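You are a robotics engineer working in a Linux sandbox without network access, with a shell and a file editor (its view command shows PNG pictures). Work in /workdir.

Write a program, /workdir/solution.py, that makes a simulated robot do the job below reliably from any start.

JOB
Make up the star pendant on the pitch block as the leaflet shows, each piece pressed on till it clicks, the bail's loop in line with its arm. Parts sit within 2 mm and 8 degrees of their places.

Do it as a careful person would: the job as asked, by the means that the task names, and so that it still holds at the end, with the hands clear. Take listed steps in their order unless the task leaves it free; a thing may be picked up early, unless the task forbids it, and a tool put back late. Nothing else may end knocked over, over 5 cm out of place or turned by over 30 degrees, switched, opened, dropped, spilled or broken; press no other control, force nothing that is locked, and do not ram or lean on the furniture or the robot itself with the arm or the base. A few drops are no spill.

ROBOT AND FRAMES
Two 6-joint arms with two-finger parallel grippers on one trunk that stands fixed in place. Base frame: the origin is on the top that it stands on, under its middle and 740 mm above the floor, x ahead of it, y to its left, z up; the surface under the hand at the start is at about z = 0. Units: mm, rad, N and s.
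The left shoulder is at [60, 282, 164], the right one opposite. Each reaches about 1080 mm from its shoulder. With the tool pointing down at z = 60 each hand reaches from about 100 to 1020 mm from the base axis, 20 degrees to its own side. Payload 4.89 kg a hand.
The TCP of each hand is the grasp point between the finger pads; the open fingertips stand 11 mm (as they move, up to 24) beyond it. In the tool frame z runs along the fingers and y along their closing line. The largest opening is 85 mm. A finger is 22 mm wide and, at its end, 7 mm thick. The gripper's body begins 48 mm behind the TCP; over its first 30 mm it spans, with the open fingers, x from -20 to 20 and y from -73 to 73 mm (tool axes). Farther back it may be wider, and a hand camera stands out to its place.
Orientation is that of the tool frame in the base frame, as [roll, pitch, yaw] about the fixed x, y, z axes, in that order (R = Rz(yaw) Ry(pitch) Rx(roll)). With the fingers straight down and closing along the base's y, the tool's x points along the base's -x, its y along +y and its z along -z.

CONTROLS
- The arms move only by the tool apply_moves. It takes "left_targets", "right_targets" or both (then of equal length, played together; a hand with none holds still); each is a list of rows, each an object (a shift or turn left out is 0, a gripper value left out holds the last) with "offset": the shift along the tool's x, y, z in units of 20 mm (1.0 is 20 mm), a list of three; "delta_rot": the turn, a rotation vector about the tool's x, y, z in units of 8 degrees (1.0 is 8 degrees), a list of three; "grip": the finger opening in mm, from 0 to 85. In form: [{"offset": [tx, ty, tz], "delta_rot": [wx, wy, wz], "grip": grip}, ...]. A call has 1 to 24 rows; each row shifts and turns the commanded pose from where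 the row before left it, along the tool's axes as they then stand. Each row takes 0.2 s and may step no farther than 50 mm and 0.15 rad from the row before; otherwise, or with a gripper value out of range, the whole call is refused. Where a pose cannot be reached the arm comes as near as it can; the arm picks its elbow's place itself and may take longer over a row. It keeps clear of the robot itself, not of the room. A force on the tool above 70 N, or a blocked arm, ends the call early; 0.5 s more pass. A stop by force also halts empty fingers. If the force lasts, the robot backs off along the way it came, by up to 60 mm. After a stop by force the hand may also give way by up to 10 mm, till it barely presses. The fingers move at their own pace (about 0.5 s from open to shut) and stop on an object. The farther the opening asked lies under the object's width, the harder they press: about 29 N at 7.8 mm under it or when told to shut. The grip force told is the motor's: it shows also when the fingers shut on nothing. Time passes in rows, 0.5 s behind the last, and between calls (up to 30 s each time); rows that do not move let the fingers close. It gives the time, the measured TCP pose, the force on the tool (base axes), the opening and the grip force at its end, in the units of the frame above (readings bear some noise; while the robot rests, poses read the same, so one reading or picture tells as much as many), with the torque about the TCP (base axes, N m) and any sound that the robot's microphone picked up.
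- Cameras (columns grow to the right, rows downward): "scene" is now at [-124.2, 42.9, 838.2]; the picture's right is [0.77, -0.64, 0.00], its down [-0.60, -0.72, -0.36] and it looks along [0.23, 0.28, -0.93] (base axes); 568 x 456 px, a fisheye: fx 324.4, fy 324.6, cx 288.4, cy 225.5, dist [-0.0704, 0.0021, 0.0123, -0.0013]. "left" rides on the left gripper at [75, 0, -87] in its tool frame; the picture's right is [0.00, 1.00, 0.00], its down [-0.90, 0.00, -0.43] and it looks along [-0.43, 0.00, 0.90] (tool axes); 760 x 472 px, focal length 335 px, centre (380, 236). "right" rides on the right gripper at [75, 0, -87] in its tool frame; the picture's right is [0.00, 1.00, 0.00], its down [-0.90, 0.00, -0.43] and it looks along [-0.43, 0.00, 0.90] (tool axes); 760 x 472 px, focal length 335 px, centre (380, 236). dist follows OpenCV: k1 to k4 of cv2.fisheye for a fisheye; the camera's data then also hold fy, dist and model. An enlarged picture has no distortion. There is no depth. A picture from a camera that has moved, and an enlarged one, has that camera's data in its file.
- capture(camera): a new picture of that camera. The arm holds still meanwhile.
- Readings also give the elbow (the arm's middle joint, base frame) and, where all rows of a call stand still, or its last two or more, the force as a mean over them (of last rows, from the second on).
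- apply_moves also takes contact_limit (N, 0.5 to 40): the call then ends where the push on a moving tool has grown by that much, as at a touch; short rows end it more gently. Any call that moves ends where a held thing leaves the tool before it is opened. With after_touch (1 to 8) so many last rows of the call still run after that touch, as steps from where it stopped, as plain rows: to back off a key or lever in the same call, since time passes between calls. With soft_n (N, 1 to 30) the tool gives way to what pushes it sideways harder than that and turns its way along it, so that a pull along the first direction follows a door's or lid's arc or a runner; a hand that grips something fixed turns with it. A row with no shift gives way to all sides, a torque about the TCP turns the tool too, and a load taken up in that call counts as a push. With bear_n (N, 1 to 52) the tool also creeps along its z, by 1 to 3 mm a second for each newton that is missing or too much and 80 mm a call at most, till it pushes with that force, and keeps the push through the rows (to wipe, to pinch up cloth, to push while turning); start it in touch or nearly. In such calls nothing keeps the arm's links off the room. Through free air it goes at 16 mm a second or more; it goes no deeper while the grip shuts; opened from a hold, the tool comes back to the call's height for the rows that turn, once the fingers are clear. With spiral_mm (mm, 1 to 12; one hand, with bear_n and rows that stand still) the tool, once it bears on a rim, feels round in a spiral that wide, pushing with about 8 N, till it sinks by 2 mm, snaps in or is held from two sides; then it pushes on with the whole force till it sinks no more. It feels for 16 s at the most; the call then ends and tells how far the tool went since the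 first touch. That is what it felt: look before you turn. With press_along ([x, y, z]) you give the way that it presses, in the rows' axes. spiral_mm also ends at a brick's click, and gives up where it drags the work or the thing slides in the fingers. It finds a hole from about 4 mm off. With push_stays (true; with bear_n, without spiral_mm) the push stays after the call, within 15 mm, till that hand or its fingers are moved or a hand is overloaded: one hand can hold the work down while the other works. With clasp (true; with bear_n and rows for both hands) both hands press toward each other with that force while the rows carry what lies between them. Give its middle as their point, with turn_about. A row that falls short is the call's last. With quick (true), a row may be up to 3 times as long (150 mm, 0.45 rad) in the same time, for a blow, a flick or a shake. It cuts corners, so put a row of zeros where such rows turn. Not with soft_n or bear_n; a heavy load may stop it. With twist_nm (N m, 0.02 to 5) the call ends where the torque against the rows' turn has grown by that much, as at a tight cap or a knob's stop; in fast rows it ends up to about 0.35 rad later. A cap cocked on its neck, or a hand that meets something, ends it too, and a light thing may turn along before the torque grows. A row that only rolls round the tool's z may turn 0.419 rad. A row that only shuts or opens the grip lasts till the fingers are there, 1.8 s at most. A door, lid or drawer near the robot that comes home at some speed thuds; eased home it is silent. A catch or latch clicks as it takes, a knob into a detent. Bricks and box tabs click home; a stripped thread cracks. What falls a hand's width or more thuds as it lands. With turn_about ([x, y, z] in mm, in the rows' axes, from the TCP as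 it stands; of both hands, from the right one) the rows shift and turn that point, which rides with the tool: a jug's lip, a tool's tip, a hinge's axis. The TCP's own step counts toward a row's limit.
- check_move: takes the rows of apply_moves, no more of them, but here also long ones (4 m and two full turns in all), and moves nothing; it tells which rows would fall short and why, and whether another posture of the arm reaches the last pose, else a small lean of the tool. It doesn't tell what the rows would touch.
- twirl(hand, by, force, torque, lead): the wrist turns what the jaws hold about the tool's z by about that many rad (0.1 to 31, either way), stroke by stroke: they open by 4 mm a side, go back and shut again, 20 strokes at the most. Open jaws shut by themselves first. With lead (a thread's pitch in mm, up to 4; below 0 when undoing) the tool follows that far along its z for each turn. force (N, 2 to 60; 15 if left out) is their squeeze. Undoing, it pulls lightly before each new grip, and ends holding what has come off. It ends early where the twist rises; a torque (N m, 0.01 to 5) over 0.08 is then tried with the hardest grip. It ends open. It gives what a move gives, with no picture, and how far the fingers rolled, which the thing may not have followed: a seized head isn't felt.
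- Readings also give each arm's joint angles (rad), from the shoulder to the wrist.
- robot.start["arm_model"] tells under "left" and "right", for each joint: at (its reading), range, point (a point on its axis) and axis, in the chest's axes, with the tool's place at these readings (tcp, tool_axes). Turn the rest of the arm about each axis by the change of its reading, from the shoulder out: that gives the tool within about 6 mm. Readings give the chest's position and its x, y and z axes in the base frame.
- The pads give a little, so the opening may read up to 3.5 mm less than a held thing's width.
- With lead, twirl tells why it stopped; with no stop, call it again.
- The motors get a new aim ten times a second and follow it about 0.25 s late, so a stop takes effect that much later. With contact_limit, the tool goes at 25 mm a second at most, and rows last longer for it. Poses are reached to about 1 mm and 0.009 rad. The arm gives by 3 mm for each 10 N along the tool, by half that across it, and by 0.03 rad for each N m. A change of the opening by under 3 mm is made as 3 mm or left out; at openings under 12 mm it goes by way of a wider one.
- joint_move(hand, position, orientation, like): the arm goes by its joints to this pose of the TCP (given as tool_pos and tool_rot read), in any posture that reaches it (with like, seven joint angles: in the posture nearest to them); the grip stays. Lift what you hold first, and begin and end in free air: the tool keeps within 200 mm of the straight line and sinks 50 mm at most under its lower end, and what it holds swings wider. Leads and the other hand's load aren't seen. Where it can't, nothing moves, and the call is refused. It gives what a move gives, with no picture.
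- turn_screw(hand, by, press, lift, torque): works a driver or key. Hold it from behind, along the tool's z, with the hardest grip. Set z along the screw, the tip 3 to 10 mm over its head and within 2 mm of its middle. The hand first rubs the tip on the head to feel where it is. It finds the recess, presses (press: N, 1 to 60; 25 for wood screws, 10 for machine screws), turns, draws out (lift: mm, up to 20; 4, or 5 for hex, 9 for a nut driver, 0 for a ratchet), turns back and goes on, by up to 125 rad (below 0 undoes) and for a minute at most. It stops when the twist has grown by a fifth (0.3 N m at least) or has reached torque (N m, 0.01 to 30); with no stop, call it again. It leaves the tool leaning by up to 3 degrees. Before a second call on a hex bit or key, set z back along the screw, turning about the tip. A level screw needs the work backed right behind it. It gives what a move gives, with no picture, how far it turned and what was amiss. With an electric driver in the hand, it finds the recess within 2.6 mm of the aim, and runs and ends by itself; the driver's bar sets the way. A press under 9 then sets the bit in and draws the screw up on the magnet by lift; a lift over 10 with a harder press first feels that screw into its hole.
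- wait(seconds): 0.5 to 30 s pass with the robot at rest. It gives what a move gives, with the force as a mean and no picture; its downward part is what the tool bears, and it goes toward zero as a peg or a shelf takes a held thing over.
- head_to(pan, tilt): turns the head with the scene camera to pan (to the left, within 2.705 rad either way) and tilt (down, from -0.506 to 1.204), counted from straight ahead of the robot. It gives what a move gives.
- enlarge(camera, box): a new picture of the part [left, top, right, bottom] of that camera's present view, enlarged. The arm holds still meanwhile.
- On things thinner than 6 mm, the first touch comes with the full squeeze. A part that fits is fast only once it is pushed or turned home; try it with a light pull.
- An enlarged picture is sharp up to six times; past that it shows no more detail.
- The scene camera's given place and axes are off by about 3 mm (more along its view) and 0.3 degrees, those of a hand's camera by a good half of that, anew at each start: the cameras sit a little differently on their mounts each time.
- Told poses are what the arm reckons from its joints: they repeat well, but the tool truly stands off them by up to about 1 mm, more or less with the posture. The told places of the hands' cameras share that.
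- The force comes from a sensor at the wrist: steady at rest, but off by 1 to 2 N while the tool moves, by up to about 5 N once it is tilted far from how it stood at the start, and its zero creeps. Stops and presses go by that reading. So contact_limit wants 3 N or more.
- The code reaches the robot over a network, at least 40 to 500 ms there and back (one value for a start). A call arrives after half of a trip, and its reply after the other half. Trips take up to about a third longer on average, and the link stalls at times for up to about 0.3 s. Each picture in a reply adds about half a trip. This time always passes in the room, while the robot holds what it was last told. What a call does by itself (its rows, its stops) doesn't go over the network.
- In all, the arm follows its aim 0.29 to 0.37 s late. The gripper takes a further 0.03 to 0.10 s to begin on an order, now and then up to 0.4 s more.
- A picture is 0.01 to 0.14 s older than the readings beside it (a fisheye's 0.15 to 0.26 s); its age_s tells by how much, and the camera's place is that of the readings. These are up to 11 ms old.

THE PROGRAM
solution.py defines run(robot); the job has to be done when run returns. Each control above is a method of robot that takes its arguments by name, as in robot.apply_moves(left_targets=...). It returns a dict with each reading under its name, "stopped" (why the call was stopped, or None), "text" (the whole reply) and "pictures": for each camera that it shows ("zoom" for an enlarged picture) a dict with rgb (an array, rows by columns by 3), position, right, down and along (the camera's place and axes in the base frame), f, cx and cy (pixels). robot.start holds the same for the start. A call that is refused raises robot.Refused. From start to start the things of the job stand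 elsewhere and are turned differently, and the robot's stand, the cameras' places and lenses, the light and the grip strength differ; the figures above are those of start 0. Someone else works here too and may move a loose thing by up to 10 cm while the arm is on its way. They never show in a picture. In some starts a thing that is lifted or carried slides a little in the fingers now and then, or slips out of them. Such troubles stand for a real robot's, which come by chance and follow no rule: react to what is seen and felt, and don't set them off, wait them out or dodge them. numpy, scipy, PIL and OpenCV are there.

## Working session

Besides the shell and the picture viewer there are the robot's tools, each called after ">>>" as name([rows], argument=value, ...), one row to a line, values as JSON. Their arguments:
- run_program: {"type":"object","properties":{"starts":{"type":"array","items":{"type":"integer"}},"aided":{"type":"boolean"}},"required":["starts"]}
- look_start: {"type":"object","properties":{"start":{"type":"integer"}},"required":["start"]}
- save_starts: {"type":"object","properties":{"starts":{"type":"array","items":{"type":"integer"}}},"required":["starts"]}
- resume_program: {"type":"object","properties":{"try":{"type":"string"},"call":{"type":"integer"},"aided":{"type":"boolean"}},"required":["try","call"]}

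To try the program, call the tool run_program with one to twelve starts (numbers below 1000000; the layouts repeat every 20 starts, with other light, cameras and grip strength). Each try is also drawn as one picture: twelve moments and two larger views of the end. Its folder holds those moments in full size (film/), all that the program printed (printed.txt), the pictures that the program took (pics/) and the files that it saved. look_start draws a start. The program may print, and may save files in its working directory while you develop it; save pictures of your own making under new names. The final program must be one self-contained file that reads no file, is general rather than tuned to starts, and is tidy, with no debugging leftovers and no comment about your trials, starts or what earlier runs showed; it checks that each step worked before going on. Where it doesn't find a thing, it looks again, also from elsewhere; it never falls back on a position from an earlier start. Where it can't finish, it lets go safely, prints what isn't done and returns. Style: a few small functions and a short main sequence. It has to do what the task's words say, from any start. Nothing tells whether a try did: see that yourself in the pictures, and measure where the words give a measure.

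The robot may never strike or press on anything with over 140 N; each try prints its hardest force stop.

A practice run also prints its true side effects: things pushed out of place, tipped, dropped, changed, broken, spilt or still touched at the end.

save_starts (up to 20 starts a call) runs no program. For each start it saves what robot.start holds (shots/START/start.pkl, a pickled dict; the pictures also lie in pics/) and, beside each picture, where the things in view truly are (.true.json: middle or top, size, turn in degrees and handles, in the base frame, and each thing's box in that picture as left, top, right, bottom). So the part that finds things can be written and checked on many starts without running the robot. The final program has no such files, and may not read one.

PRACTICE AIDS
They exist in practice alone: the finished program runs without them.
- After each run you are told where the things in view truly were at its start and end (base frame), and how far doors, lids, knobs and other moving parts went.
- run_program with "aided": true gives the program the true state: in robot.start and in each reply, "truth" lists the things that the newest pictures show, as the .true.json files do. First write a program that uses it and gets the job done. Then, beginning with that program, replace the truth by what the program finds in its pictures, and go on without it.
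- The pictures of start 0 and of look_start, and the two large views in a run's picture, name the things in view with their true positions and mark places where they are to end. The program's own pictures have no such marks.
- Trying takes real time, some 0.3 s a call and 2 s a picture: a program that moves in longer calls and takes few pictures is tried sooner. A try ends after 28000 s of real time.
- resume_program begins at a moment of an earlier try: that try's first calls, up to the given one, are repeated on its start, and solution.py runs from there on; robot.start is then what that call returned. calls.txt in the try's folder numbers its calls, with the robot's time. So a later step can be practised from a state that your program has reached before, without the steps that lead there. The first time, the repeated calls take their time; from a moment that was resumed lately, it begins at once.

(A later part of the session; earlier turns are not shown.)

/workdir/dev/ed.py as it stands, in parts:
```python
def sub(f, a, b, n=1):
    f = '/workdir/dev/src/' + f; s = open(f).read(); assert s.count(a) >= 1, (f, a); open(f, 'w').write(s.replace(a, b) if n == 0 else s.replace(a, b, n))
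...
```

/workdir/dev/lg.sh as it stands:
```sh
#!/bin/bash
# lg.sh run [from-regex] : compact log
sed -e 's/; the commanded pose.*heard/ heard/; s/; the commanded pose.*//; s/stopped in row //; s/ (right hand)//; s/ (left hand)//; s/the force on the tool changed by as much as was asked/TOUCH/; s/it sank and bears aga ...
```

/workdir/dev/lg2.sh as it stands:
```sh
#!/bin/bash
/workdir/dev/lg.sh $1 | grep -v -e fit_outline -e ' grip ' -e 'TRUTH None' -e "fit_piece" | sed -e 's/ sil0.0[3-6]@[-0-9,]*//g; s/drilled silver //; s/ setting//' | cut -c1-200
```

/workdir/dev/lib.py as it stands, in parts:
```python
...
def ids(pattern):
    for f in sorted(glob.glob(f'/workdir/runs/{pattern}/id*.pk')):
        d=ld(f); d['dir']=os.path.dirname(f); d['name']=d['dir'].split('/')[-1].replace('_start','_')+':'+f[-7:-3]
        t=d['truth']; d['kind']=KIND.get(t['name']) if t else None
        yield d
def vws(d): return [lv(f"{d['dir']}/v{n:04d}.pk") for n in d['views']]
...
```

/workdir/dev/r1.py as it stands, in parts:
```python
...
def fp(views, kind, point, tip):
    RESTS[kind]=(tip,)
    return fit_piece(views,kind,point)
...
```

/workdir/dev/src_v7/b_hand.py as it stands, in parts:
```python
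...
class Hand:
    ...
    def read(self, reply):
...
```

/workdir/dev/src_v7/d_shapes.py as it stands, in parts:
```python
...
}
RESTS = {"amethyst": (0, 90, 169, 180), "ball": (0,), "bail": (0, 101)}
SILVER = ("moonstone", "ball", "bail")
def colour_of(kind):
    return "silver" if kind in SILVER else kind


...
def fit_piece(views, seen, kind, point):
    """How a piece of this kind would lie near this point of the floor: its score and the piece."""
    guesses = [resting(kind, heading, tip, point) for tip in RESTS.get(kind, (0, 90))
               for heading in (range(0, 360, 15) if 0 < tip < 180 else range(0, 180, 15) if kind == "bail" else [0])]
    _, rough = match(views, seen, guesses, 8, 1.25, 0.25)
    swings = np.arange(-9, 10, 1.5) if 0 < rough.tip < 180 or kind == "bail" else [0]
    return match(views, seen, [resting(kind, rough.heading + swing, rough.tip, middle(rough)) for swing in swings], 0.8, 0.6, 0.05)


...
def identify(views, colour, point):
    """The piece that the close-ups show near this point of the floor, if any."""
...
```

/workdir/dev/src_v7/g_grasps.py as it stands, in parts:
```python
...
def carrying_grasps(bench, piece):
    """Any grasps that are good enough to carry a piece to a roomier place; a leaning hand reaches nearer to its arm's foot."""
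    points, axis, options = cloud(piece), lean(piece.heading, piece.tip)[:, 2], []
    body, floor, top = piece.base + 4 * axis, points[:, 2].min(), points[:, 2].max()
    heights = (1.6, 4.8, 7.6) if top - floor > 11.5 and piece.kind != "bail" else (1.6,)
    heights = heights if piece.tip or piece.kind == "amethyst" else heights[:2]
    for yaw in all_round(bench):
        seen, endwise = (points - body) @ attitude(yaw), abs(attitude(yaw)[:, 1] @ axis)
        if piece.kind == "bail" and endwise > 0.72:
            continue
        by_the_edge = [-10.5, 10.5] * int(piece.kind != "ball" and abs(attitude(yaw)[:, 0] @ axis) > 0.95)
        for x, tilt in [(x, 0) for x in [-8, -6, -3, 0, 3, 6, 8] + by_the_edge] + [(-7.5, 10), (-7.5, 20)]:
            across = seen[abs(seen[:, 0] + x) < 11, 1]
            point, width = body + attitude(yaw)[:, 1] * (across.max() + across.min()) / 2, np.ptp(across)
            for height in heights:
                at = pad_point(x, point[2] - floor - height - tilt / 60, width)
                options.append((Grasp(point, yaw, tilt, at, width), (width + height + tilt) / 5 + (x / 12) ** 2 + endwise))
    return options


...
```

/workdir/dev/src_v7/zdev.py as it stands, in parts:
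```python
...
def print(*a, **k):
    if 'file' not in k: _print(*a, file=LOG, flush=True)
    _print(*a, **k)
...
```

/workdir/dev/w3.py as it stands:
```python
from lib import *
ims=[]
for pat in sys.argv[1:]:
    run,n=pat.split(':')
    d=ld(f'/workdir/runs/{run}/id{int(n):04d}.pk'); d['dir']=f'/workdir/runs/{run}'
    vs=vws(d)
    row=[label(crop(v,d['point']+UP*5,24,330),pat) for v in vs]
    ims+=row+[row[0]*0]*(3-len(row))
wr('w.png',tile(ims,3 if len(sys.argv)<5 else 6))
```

```bash
cd /workdir/dev; ./lg2.sh 044_start464 | awk '/=== .* turquoise/{f=1} /=== .* moonstone/{f=0} f' | grep -v -e scan -e "'cl'" -e bear_n | cut -c1-190 | head -70
```

```text
=== #444 t643 turquoise (25, 0)
#461 identify turquoise [ 358.78 -149.89 6. ] -> (turquoise, [ 359.18 -150.49 6. ], 0, 0) TRUTH ('turquoise', [359.0, -150.0, 12.0], 166.0, 0)
 choose -> None
 choose -> None
#461 t662 nudge (turquoise, [ 359.18 -150.49 6. ], 0, 0)
#484 identify turquoise [ 356.93 -133.17 6. ] -> (turquoise, [ 357.73 -133.52 6. ], 0, 0) TRUTH ('turquoise', [358.0, -133.0, 12.0], 172.0, 0)
 choose -> ([ 357.73 -133.52 6. ], 187.65, 0, [ 6. 0. 26.5], 12.00)
#486 t695 pick (turquoise, [ 357.73 -133.52 6. ], 0, 0) ([ 357.73 -133.52 6. ], 187.65, 0, [ 6. 0. 26.5], 12.00)
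#493 t709 press_on right turquoise (25, 0) [ 6.08 0. 25.04]
 hover -> ([324.71 118.58 24.2 ], -90.07)
#509 t742 press_top right turquoise (25, 0)
 hover -> ([324.43 118.27 24.2 ], -90.60)
=== #519 t756 turquoise (-25, 0)
#536 identify turquoise [ 256.48 -153.47 6. ] -> (turquoise, [ 257.68 -153.12 6. ], 0, 0) TRUTH ('turquoise', [258.0, -153.0, 12.0], 154.0, 0)
 choose -> None
 choose -> None
#536 t776 nudge (turquoise, [ 257.68 -153.12 6. ], 0, 0)
#559 identify turquoise [ 271.46 -149.67 6. ] -> (turquoise, [ 263.14 -151.86 12. ], 13.50, 90) TRUTH ('turquoise', [269.0, -150.0, 12.0], 105.0, 90)
 choose -> None
 choose -> ([ 268.98 -150.39 12. ], 105.22, 0, [ 3. 0. 26.1], 12.35)
#561 t808 pick (turquoise, [ 263.14 -151.86 12. ], 13.50, 90) ([ 268.98 -150.39 12. ], 105.22, 0, [ 3. 0. 26.1], 12.35)
 #569 r pos [267.1, -149.0, 67.7] F [0.9, -0.4, -0.3] w 0.0 3: the held thing left the tool 
Trying again: the fingers did not get the turquoise
#586 identify turquoise [ 268.51 -150.97 6. ] -> None TRUTH ('turquoise', [271.0, -149.0, 12.0], 79.0, 117)
#601 identify turquoise [ 274.63 -147.31 6. ] -> None TRUTH ('turquoise', [271.0, -149.0, 12.0], 79.0, 117)
#644 identify turquoise [ 273.76 -147.41 6. ] -> (turquoise, [ 265.26 -151.71 12. ], 22.50, 90) TRUTH ('turquoise', [271.0, -149.0, 12.0], 79.0, 117)
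 choose -> None
 choose -> ([ 269.08 -150.25 12. ], 60.01, 0, [ 8. 0. 26.09], 13.96)
#646 t909 pick (turquoise, [ 265.26 -151.71 12. ], 22.50, 90) ([ 269.08 -150.25 12. ], 60.01, 0, [ 8. 0. 26.09], 13.96)
 #653 r pos [273.6, -143.3, 68.8] F [0.3, -0.7, -0.4] w 0.0 3: the held thing left the tool 
Trying again: the fingers did not get the turquoise
#671 identify turquoise [ 272.13 -149.64 6. ] -> (turquoise, [ 263.5 -149.99 12. ], 1.50, 90) TRUTH ('turquoise', [270.0, -150.0, 12.0], 87.0, 95)
 choose -> None
 choose -> ([ 269.17 -150.1 12. ], 82.51, 0, [ 3. 0. 26.09], 12.96)
#673 t943 pick (turquoise, [ 263.5 -149.99 12. ], 1.50, 90) ([ 269.17 -150.1 12. ], 82.51, 0, [ 3. 0. 26.09], 12.96)
 #682 r pos [270.4, -146.5, 69.2] F [1.1, -0.7, -0.8] w 0.0 3: the held thing left the tool 
Trying again: the fingers did not get the turquoise
#699 identify turquoise [ 269.53 -149.89 6. ] -> (turquoise, [ 266.13 -149.24 12. ], -6.00, 90) TRUTH ('turquoise', [273.0, -150.0, 12.0], 59.0, 117)
 choose -> None
 choose -> ([ 271.02 -150.18 12. ], 60.01, 0, [ 8. 0. 26.09], 13.81)
#701 t975 pick (turquoise, [ 266.13 -149.24 12. ], -6.00, 90) ([ 271.02 -150.18 12. ], 60.01, 0, [ 8. 0. 26.09], 13.81)
 #709 r pos [275.4, -144.0, 71.3] F [0.2, -0.8, -0.1] w 0.0 4: the held thing left the tool 
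Trying again: the fingers did not get the turquoise
#725 identify turquoise [ 269.45 -157.27 6. ] -> (turquoise, [ 261.35 -153.86 12. ], 339.00, 90) TRUTH ('turquoise', [267.0, -156.0, 12.0], -113.0, 90)
 choose -> None
 choose -> ([ 266.73 -155.51 12. ], 82.51, 0, [ 8. 0. 26.09], 12.93)
#727 t1007 pick (turquoise, [ 261.35 -153.86 12. ], 339.00, 90) ([ 266.73 -155.51 12. ], 82.51, 0, [ 8. 0. 26.09], 12.93)
 #734 r pos [267.7, -147.6, 69.4] F [0.2, -0.9, -0.3] w 0.0 3: the held thing left the tool 
Trying again: the fingers did not get the turquoise
#753 identify turquoise [ 266.25 -155.22 6. ] -> (turquoise, [ 264.67 -155.09 12. ], 345.00, 90) TRUTH ('turquoise', [271.0, -156.0, 12.0], -44.0, 117)
 choose -> None
 choose -> ([ 269.96 -156.12 12. ], 90.01, 0, [ 6. 0. 26.09], 13.37)
#755 t1047 pick (turquoise, [ 264.67 -155.09 12. ], 345.00, 90) ([ 269.96 -156.12 12. ], 90.01, 0, [ 6. 0. 26.09], 13.37)
 #763 r pos [269.3, -150.2, 67.6] F [0.4, -0.5, 0.0] w 0.0 3: the held thing left the tool 
Trying again: the fingers did not get the turquoise
#781 identify turquoise [ 270.17 -156.62 6. ] -> (turquoise, [ 261.04 -156.32 12. ], -1.50, 90) TRUTH ('turquoise', [267.0, -156.0, 12.0], -93.0, 90)
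 choose -> None
 choose -> ([ 266.02 -156.02 12. ], 112.51, 10, [-7.5 0. 26.25], 13.81)
#783 t1087 pick (turquoise, [ 261.04 -156.32 12. ], -1.50, 90) ([ 266.02 -156.02 12. ], 112.51, 10, [-7.5 0. 26.25], 13.81)
 #790 r pos [266.5, -158.3, 68.0] F [0.1, -0.3, -0.3] w 0.0 3: the held thing left the tool 
Trying again: the fingers did not get the turquoise
#808 identify turquoise [ 270.29 -156.03 6. ] -> (turquoise, [ 261.17 -157.03 12. ], 1.50, 90) TRUTH ('turquoise', [268.0, -157.0, 12.0], -87.0, 90)
 choose -> None
 choose -> ([ 266.25 -156.47 12. ], 112.51, 10, [-7.5 0. 26.26], 13.68)
#810 t1123 pick (turquoise, [ 261.17 -157.03 12. ], 1.50, 90) ([ 266.25 -156.47 12. ], 112.51, 10, [-7.5 0. 26.26], 13.68)
 #817 r pos [267.5, -159.1, 69.9] F [0.5, -0.7, 0.2] w 0.0 3: the held thing left the tool 
Trying again: the fingers did not get the turquoise
#836 identify turquoise [ 270.75 -155.89 6. ] -> (turquoise, [ 261.76 -158.34 12. ], 10.50, 90) TRUTH ('turquoise', [268.0, -157.0, 12.0], -80.0, 90)
 choose -> None
 choose -> None
```

```bash
cd /workdir/dev; python w3.py 044_start464:536 044_start464:559 044_start464:644 044_start464:781; ./lg.sh 044_start464 | awk '/#561 /{f=1} /#586 /{f=0} f' | cut -c1-170;  ./lg.sh 044_start464 | awk '/#783 /{f=1} /#808 /{f=0} f' | cut -c1-170 | head -14; ./lg2.sh 044_start464 | awk '/#836 /{f=1} /=== .* moonstone/{f=0} f' | grep -v -e scan -e "'cl'" -e bear_n | cut -c1-190 | head -30
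```

```text
#561 t808 pick (turquoise, [ 263.14 -151.86 12. ], 13.50, 90) ([ 268.98 -150.39 12. ], 105.22, 0, [ 3. 0. 26.1], 12.35)
 #562 r grip 16 pos [272.8, -143.8, 84.9] F [0.7, -0.5, 0.0] w 16.0 
 #567 r {'cl': 3.5} pos [267.3, -148.2, 37.3] F [0.8, -0.6, 0.6] w 16.0 
 #568 r grip 0 pos [267.7, -147.7, 42.5] F [-1.9, -0.5, 14.7] w 0.0 
 #569 r pos [267.1, -149.0, 67.7] F [0.9, -0.4, -0.3] w 0.0 3: the held thing left the tool 
Trying again: the fingers did not get the turquoise
 #571 r grip 30 pos [267.1, -149.1, 98.0] F [0.9, -0.3, 0.2] w 30.0 
#574 scan [ 268.51 -150.97 0. ] sil0.42@270,-149 sil0.34@242,-151 sil0.33@238,-14 sil0.33@238,-74 sil0.29@389,-3 sil0.17@281,29
 fit_piece -> (19.00, (turquoise, [ 265.06 -150.46 11.6 ], 12.00, 90))
#783 t1087 pick (turquoise, [ 261.04 -156.32 12. ], -1.50, 90) ([ 266.02 -156.02 12. ], 112.51, 10, [-7.5 0. 26.25], 13.81)
 #784 r grip 18 pos [266.3, -162.2, 84.5] F [1.3, -1.3, -0.2] w 17.9 
 #788 r {'cl': 3.5} pos [266.6, -158.8, 39.1] F [0.5, -0.6, 0.7] w 17.9 
 #789 r grip 0 pos [267.1, -157.6, 42.8] F [-1.5, -0.1, 11.8] w 0.0 
 #790 r pos [266.5, -158.3, 68.0] F [0.1, -0.3, -0.3] w 0.0 3: the held thing left the tool 
Trying again: the fingers did not get the turquoise
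 #792 r grip 30 pos [265.9, -158.8, 97.8] F [0.5, -0.4, -0.1] w 30.0 
#795 scan [ 267.07 -156.42 0. ] sil0.44@264,-157 sil0.35@245,-152 sil0.31@241,-15 sil0.31@241,-74 sil0.29@388,-3 tur0.23@270,-156 sil0.19@280,29
 fit_piece -> (100.15, (turquoise, [ 261.17 -157.03 11.3 ], 1.50, 90))
#836 identify turquoise [ 270.75 -155.89 6. ] -> (turquoise, [ 261.76 -158.34 12. ], 10.50, 90) TRUTH ('turquoise', [268.0, -157.0, 12.0], -80.0, 90)
 choose -> None
 choose -> None
#836 t1164 nudge (turquoise, [ 261.76 -158.34 12. ], 10.50, 90)
#859 identify turquoise [ 275.47 -149.72 6. ] -> (turquoise, [ 265.2 -149.52 12. ], -4.50, 90) TRUTH ('turquoise', [272.0, -150.0, 12.0], 58.0, 117)
 choose -> None
 choose -> ([ 271.17 -150.06 12. ], 83.31, 0, [ 3. 0. 26.1], 12.40)
#861 t1200 pick (turquoise, [ 265.2 -149.52 12. ], -4.50, 90) ([ 271.17 -150.06 12. ], 83.31, 0, [ 3. 0. 26.1], 12.40)
 #868 r pos [270.2, -147.5, 68.6] F [0.5, -1.4, 0.2] w 0.0 3: the held thing left the tool 
Trying again: the fingers did not get the turquoise
#885 identify turquoise [ 271.84 -149.44 6. ] -> (turquoise, [ 263.62 -149.04 12. ], -4.50, 90) TRUTH ('turquoise', [270.0, -149.0, 12.0], 79.0, 95)
 choose -> None
 choose -> ([ 267.97 -149.7 12. ], 45.81, 0, [ 8. 0. 23.28], 14.14)
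#887 t1233 pick (turquoise, [ 263.62 -149.04 12. ], -4.50, 90) ([ 267.97 -149.7 12. ], 45.81, 0, [ 8. 0. 23.28], 14.14)
#895 t1247 carry_aside (turquoise, [ 263.62 -149.04 12. ], -4.50, 90) ([ 267.97 -149.7 12. ], 45.81, 0, [ 7.93 0. 22.7 ], 14.14)
#895 t1247 set_down right [ 7.93 0. 22.7 ] 6.00 -99.69 0
#919 identify turquoise [ 372.95 -311.85 0. ] -> (turquoise, [ 383.24 -307.58 6. ], 208.50, 90) TRUTH ('turquoise', [378.0, -311.0, 6.0], -61.0, 90)
 choose -> ([ 379.73 -309.49 6. ], 28.50, 0, [-9.7 0. 20.1], 12.00)
#921 t1279 pick (turquoise, [ 383.24 -307.58 6. ], 208.50, 90) ([ 379.73 -309.49 6. ], 28.50, 0, [-9.7 0. 20.1], 12.00)
#928 t1295 stand_up (turquoise, [ 383.24 -307.58 6. ], 208.50, 90) ([ 379.73 -309.49 6. ], 28.50, 0, [-9.59 0. 19.57], 12.00)
#928 t1295 set_down right [-9.59 0. 19.57] 5.68
#952 identify turquoise [ 340.6 -353.11 0. ] -> (turquoise, [ 340.94 -352.86 0. ], 0, 0) TRUTH ('turquoise', [341.0, -353.0, 6.0], -113.0, 0)
 choose -> ([ 340.94 -352.86 0. ], -14.19, 0, [ 2. 0. 26.5], 12.00)
#954 t1327 pick (turquoise, [ 340.94 -352.86 0. ], 0, 0) ([ 340.94 -352.86 0. ], -14.19, 0, [ 2. 0. 26.5], 12.00)
#961 t1342 press_on right turquoise (-25, 0) [ 1.98 -0. 25.59]
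 hover -> ([324.59 168.45 24.2 ], 89.94)
#976 t1368 press_top right turquoise (-25, 0)
 hover -> ([324.94 168.12 24.2 ], 89.83)
```

View /workdir/pics/w.png

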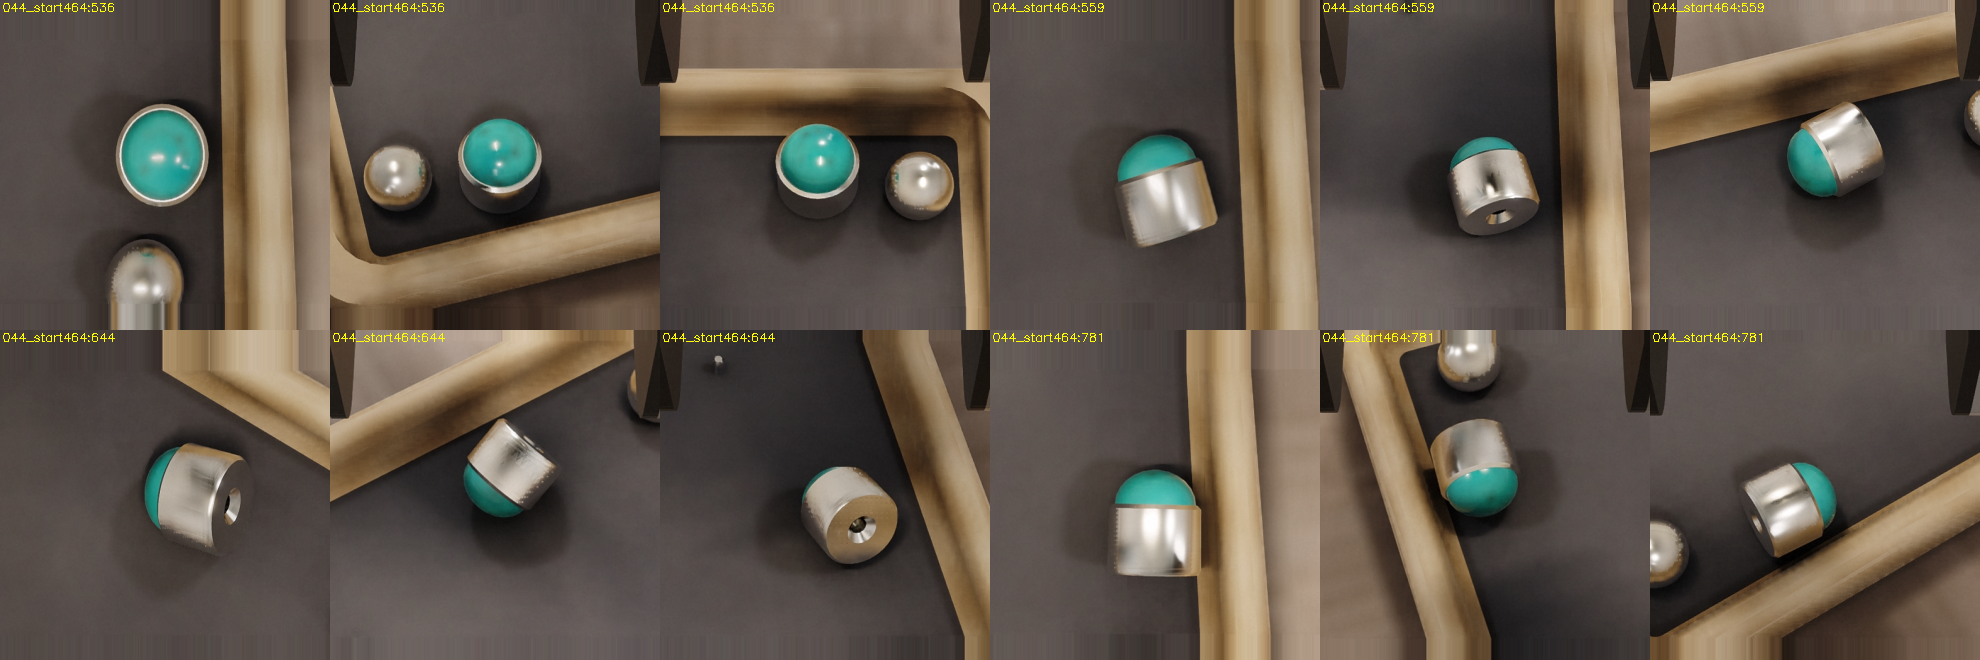

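```bash
cd /workdir/dev; cat p2.py; cat > q2.py <<'E'
from lib import *
import collections
C=collections.defaultdict(collections.Counter); N=collections.defaultdict(collections.Counter)
for d in ids('0[34]*'):
    if d['truth'] and d['kind']:
        k=d['kind']; k='setting' if k in('garnet','turquoise') else k
        t=int(round(d['truth']['tilt']/10)*10)
        C[k][t]+=1
        if d['piece'] is None and d['colour']==colour_of(d['kind']): N[k][t]+=1
for k in C: print(k,sorted(C[k].items()),'\n   none',sorted(N[k].items()))
E
python q2.py
```

```text
import re, glob, collections, numpy as np
num = r'(-?[\d.]+)'
rows = collections.defaultdict(list)
for f in sorted(glob.glob('/workdir/runs/0[23][0-9]_*/log.txt')):
    if int(f.split('/')[-2][:3]) < 25: continue
    L = open(f).read().split('\n')
    for i, l in enumerate(L):
        m = re.search(r'pick \((\w+), \[.*?\], ' + num + ', ' + num + r'\) \(\[.*?\], ' + num + ', ' + num + r', \[ *' + num + r' .*?\], ' + num, l)
        if not m: continue
        kind = m[1]; heading, tip, yaw, tilt, x, w = map(float, m.groups()[1:])
        nxt = next((k for k in L[i + 1:] if re.search(r'Trying again|scatter setback| identify |press_on|hand_over|SCATTERED| scan ', k)), '')
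        bad = 'Trying' in nxt or 'setback' in nxt
        if 30 < tip < 150 and kind != 'ball':
            off = abs((yaw - heading + 90) % 180 - 90)
            rows['bail' if kind == 'bail' else 'ame' if kind == 'amethyst' else 'stone', int(off // 15 * 15)].append(bad)
        else: rows[kind[:4] + ('T' if tip else ''), abs(x) > 6.5].append(bad)
for k in sorted(rows): print(k, sum(rows[k]), '/', len(rows[k]), end=';  ')
print()
bail [(0, 8), (80, 3), (90, 3), (100, 138), (110, 2)] 
   none [(90, 1), (100, 2)]
ball [(0, 235), (10, 1), (20, 1), (70, 1), (80, 12), (120, 9), (130, 9), (140, 5), (160, 13), (180, 1)] 
   none []
setting [(0, 207), (20, 1), (70, 1), (90, 21), (100, 3), (120, 6)] 
   none [(120, 2)]
amethyst [(0, 36), (10, 1), (90, 5), (170, 5), (180, 7)] 
   none [(90, 1), (180, 3)]
moonstone [(0, 38), (90, 84)] 
   none []
```

```bash
cd /workdir/dev; cat > p4.py <<'E'
import re, glob, collections, numpy as np
num = r'(-?[\d.]+)'
rows = collections.defaultdict(list)
for f in sorted(glob.glob('/workdir/runs/0[234][0-9]_*/log.txt')):
    if int(f.split('/')[-2][:3]) < 25: continue
    L = open(f).read().split('\n')
    for i, l in enumerate(L):
        m = re.search(r'pick \((\w+), \[(.*?)\], ' + num + ', ' + num + r'\) \(\[(.*?)\], ' + num + ', ' + num + r', \[(.*?)\], ' + num, l)
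        if not m: continue
        kind = m[1]; base=np.array(m[2].split(),float); heading,tip=float(m[3]),float(m[4]); pt=np.array(m[5].split(),float); yaw,tilt=float(m[6]),float(m[7]); at=np.array(m[8].split(),float); w=float(m[9])
        if not tip or kind in('ball','bail'): continue
        tipz=np.sqrt(57.5**2-(w/2-5.7)**2)-33
        floor={'amethyst':10.3 if tip<150 else 16.3}.get(kind,4.92 if kind=='moonstone' else 6)
        h=pt[2]-(base[2]-floor)+at[2]-tipz
        nxt = next((k for k in L[i + 1:] if re.search(r'Trying again|scatter setback| identify |press_on|hand_over|SCATTERED| scan ', k)), '')
        bad = 'Trying' in nxt or 'setback' in nxt
        off = abs((yaw - heading + 90) % 180 - 90)
        rows[kind[:4] if kind in('amethyst','moonstone') else 'sett', int(round(h)), int(off//30*30)].append((bad,f.split('/')[-2]))
for k in sorted(rows): print(k, sum(b for b,_ in rows[k]), '/', len(rows[k]), sorted({n for b,n in rows[k] if b}))
E
python p4.py
```

```text
('amet', 2, 0) 0 / 1 []
('amet', 5, 0) 0 / 5 []
('amet', 7, 0) 2 / 6 ['034_start232']
('amet', 8, 0) 0 / 1 []
('moon', 2, 0) 7 / 76 ['025_start234', '025_start238', '025_start239', '034_start246', '038_start419', '044_start476', '044_start478']
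('moon', 2, 30) 1 / 6 ['038_start400']
('moon', 2, 60) 3 / 17 ['025_start230', '038_start400', '038_start410']
('sett', 2, 0) 0 / 11 []
('sett', 2, 60) 0 / 2 []
('sett', 5, 30) 0 / 1 []
('sett', 8, 30) 2 / 2 ['038_start410', '044_start464']
('sett', 8, 60) 10 / 10 ['038_start410', '044_start464']
```

```bash
cd /workdir/dev; for r in 044_start467 044_start469; do echo == $r; ./lg2.sh $r | grep -e '===' -e nudge -e Trying -e roll_up -e carry_aside | cut -c1-110 | awk '/===/{f=1} f' | tr -s ' ' | head -60; done
```

```text
== 044_start467
=== #287 t514 amethyst (0, 0)
=== #325 t578 garnet (0, 25)
=== #378 t670 garnet (0, -25)
=== #463 t820 turquoise (25, 0)
=== #518 t918 turquoise (-25, 0)
=== #560 t992 moonstone (0, -41)
#721 t1115 carry_aside (moonstone, [ 152.59 -248.38 4.92], 91.50, 90) ([ 152.47 -244.38 4.92], 89.97, 20, [-6.
=== #805 t1277 ball (0, 41)
#822 t1303 nudge (ball, [ 313.72 -202.51 6. ], 0, 0)
#845 t1347 roll_upright (ball, [ 310.93 -196.36 12.65], 98.76, 117)
#854 t1369 carry_aside (ball, [ 310.93 -196.36 12.65], 98.76, 117) ([ 310.4 -192.97 10.84], 7.55, 0, [-2.57 0.
#878 t1407 roll_upright (ball, [ 384.56 -306.31 4.62], 208.79, 85)
=== #935 t1520 ball (41, 0)
=== #985 t1609 ball (-41, 0)
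=== #1076 t1731 ball (0, -56)
#1092 t1753 roll_upright (ball, [ 255.44 -241.33 4.62], 256.98, 85)
#1116 t1802 roll_upright (ball, [ 258.83 -238.68 4.62], 160.61, 85)
=== #1173 t1915 bail (0, 55.5)
#1255 t1981 carry_aside (bail, [ 205.08 -248.93 5.44], 148.50, 101) ([ 200.36 -247.67 4.67], 119.97, 20, [-7.2
Trying again: 10: the held thing left the tool
== 044_start469
=== #252 t409 amethyst (0, 0)
=== #292 t475 garnet (0, 25)
=== #330 t535 garnet (0, -25)
=== #385 t622 turquoise (25, 0)
=== #436 t710 turquoise (-25, 0)
=== #521 t859 moonstone (0, -41)
#537 t880 nudge (moonstone, [ 360.78 -154.89 10.92], 226.50, 90)
#569 t938 carry_aside (moonstone, [ 361.44 -151.8 10.92], 207.00, 90) ([ 356.12 -154.3 10.92], 111.27, 0, [ 8.
=== #661 t1097 ball (0, 41)
#678 t1121 nudge (ball, [364.32 4.33 6. ], 0, 0)
=== #735 t1230 ball (41, 0)
#751 t1248 roll_upright (ball, [357.2 2.85 12.65], 193.04, 117)
#762 t1268 carry_aside (ball, [357.2 2.85 12.65], 193.04, 117) ([353.91 2. 10.84], 73.76, 0, [-8.1 -0. 21.56],
Trying again: the ball did not go into its place
#829 t1389 roll_upright (ball, [ 381.73 -311.72 6.65], 121.21, 117)
=== #886 t1500 ball (-41, 0)
=== #1008 t1708 ball (0, -56)
=== #1138 t1921 bail (0, 55.5)
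Trying again: the fingers did not get the bail
Trying again: the fingers did not get the bail
#1295 t2167 carry_aside (bail, [218.26 -5.43 5.44], 231.00, 101) ([216.68 -10.78 4.67], 21.21, 0, [-7.97 0. 20
```

```bash
cd /workdir/dev; python - <<'E'
from ed import *
sub('g_grasps.py','''    heights = (1.6, 4.8, 7.6) if top - floor > 11.5 and piece.kind != "bail" else (1.6,)
    heights = heights if piece.tip or piece.kind == "amethyst" else heights[:2]
''','''    tall = top - floor > 11.5 and piece.kind != "bail"
    heights = (1.6, 4.8, 7.6) if piece.kind == "amethyst" else (1.6, 4.8) if tall else (1.6,)
''')
sub('d_shapes.py','''RESTS = {"amethyst": (0, 90, 169, 180), "ball": (0,), "bail": (0, 101)}''','''RESTS = {"amethyst": (0, 90, 169, 180), "garnet": (0, 90, 117), "turquoise": (0, 90, 117),
         "moonstone": (0, 90), "ball": (0,), "bail": (0, 101)}''')
sub('d_shapes.py','RESTS.get(kind, (0, 90))','RESTS[kind]')
E
cat > q3.py <<'E'
from lib import *
import multiprocessing as mp, time
cv2.setNumThreads(1)
D=[d for d in ids('0[34]*') if d['colour'] in('garnet','turquoise') and d['views']]
def f(d):
    t0=time.time(); p=identify(vws(d),d['colour'],d['point']); return p and tuple(p), time.time()-t0
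if __name__=='__main__':
    with mp.Pool(4) as P: R=P.map(f,D)
    for d,(p,t) in zip(D,R):
        o=d['piece']
        if (p is None)!=(o is None) or p and (p[3]!=o[3] or np.abs(p[1]-o[1]).max()>0.2):
            print(d['name'],d['colour'],'old',o and (o[1],round(o[2]),o[3]),'new',p and (p[1],round(p[2]),p[3]),d['truth'] and (d['truth']['name'],d['truth']['centre'],d['truth']['tilt']))
    print(len(D),np.mean([t for _,t in R]), sum(bool(p) and p[3]==117 for p,_ in R))
E
nproc; time python q3.py
```

```text
2
044_464:0586 turquoise old None new (array([ 265.87, -150.46,   14.57]), 14, 117) ('turquoise setting', [271.0, -149.0, 12.0], 117)
044_464:0601 turquoise old None new (array([ 266.05, -150.7 ,   14.57]), 14, 117) ('turquoise setting', [271.0, -149.0, 12.0], 117)
044_464:0644 turquoise old (array([ 265.26, -151.71,   12.  ]), 22, 90) new (array([ 265.67, -150.5 ,   14.57]), 14, 117) ('turquoise setting', [271.0, -149.0, 12.0], 117)
044_464:0699 turquoise old (array([ 266.13, -149.24,   12.  ]), -6, 90) new (array([ 266.9 , -149.42,   14.57]), -4, 117) ('turquoise setting', [273.0, -150.0, 12.0], 117)
044_464:0753 turquoise old (array([ 264.67, -155.09,   12.  ]), 345, 90) new (array([ 265.25, -155.24,   14.57]), 345, 117) ('turquoise setting', [271.0, -156.0, 12.0], 117)
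044_464:0859 turquoise old (array([ 265.2 , -149.52,   12.  ]), -4, 90) new (array([ 265.89, -149.02,   14.57]), -8, 117) ('turquoise setting', [272.0, -150.0, 12.0], 117)
244 4.578161885503863 6
real	4m47.528s
user	9m20.137s
sys	0m8.801s
```

```bash
cd /workdir/dev; rm -rf src_v8; cp -r src src_v8; cat src/[a-y]_*.py > final_v8.py; cp final_v8.py ../solution.py; python -m py_compile ../solution.py; python -m pyflakes ../solution.py 2>/dev/null; grep -n -i -e 'log(' -e 'open(' -e truth -e pickle ../solution.py; wc ../solution.py; awk 'length>140' ../solution.py | wc -l; diff final_v6.py final_v8.py | grep -c '^[<>]'
```

```text
292:    field, strength = edge_field(cv2.GaussianBlur(np.log(rgb + 20), (0, 0), 0.8))
446:    image = np.log(view.rgb + 15)
508:    image = np.log(view.rgb + 15).mean(-1)
 1263  7789 60955 ../solution.py
1
72
```

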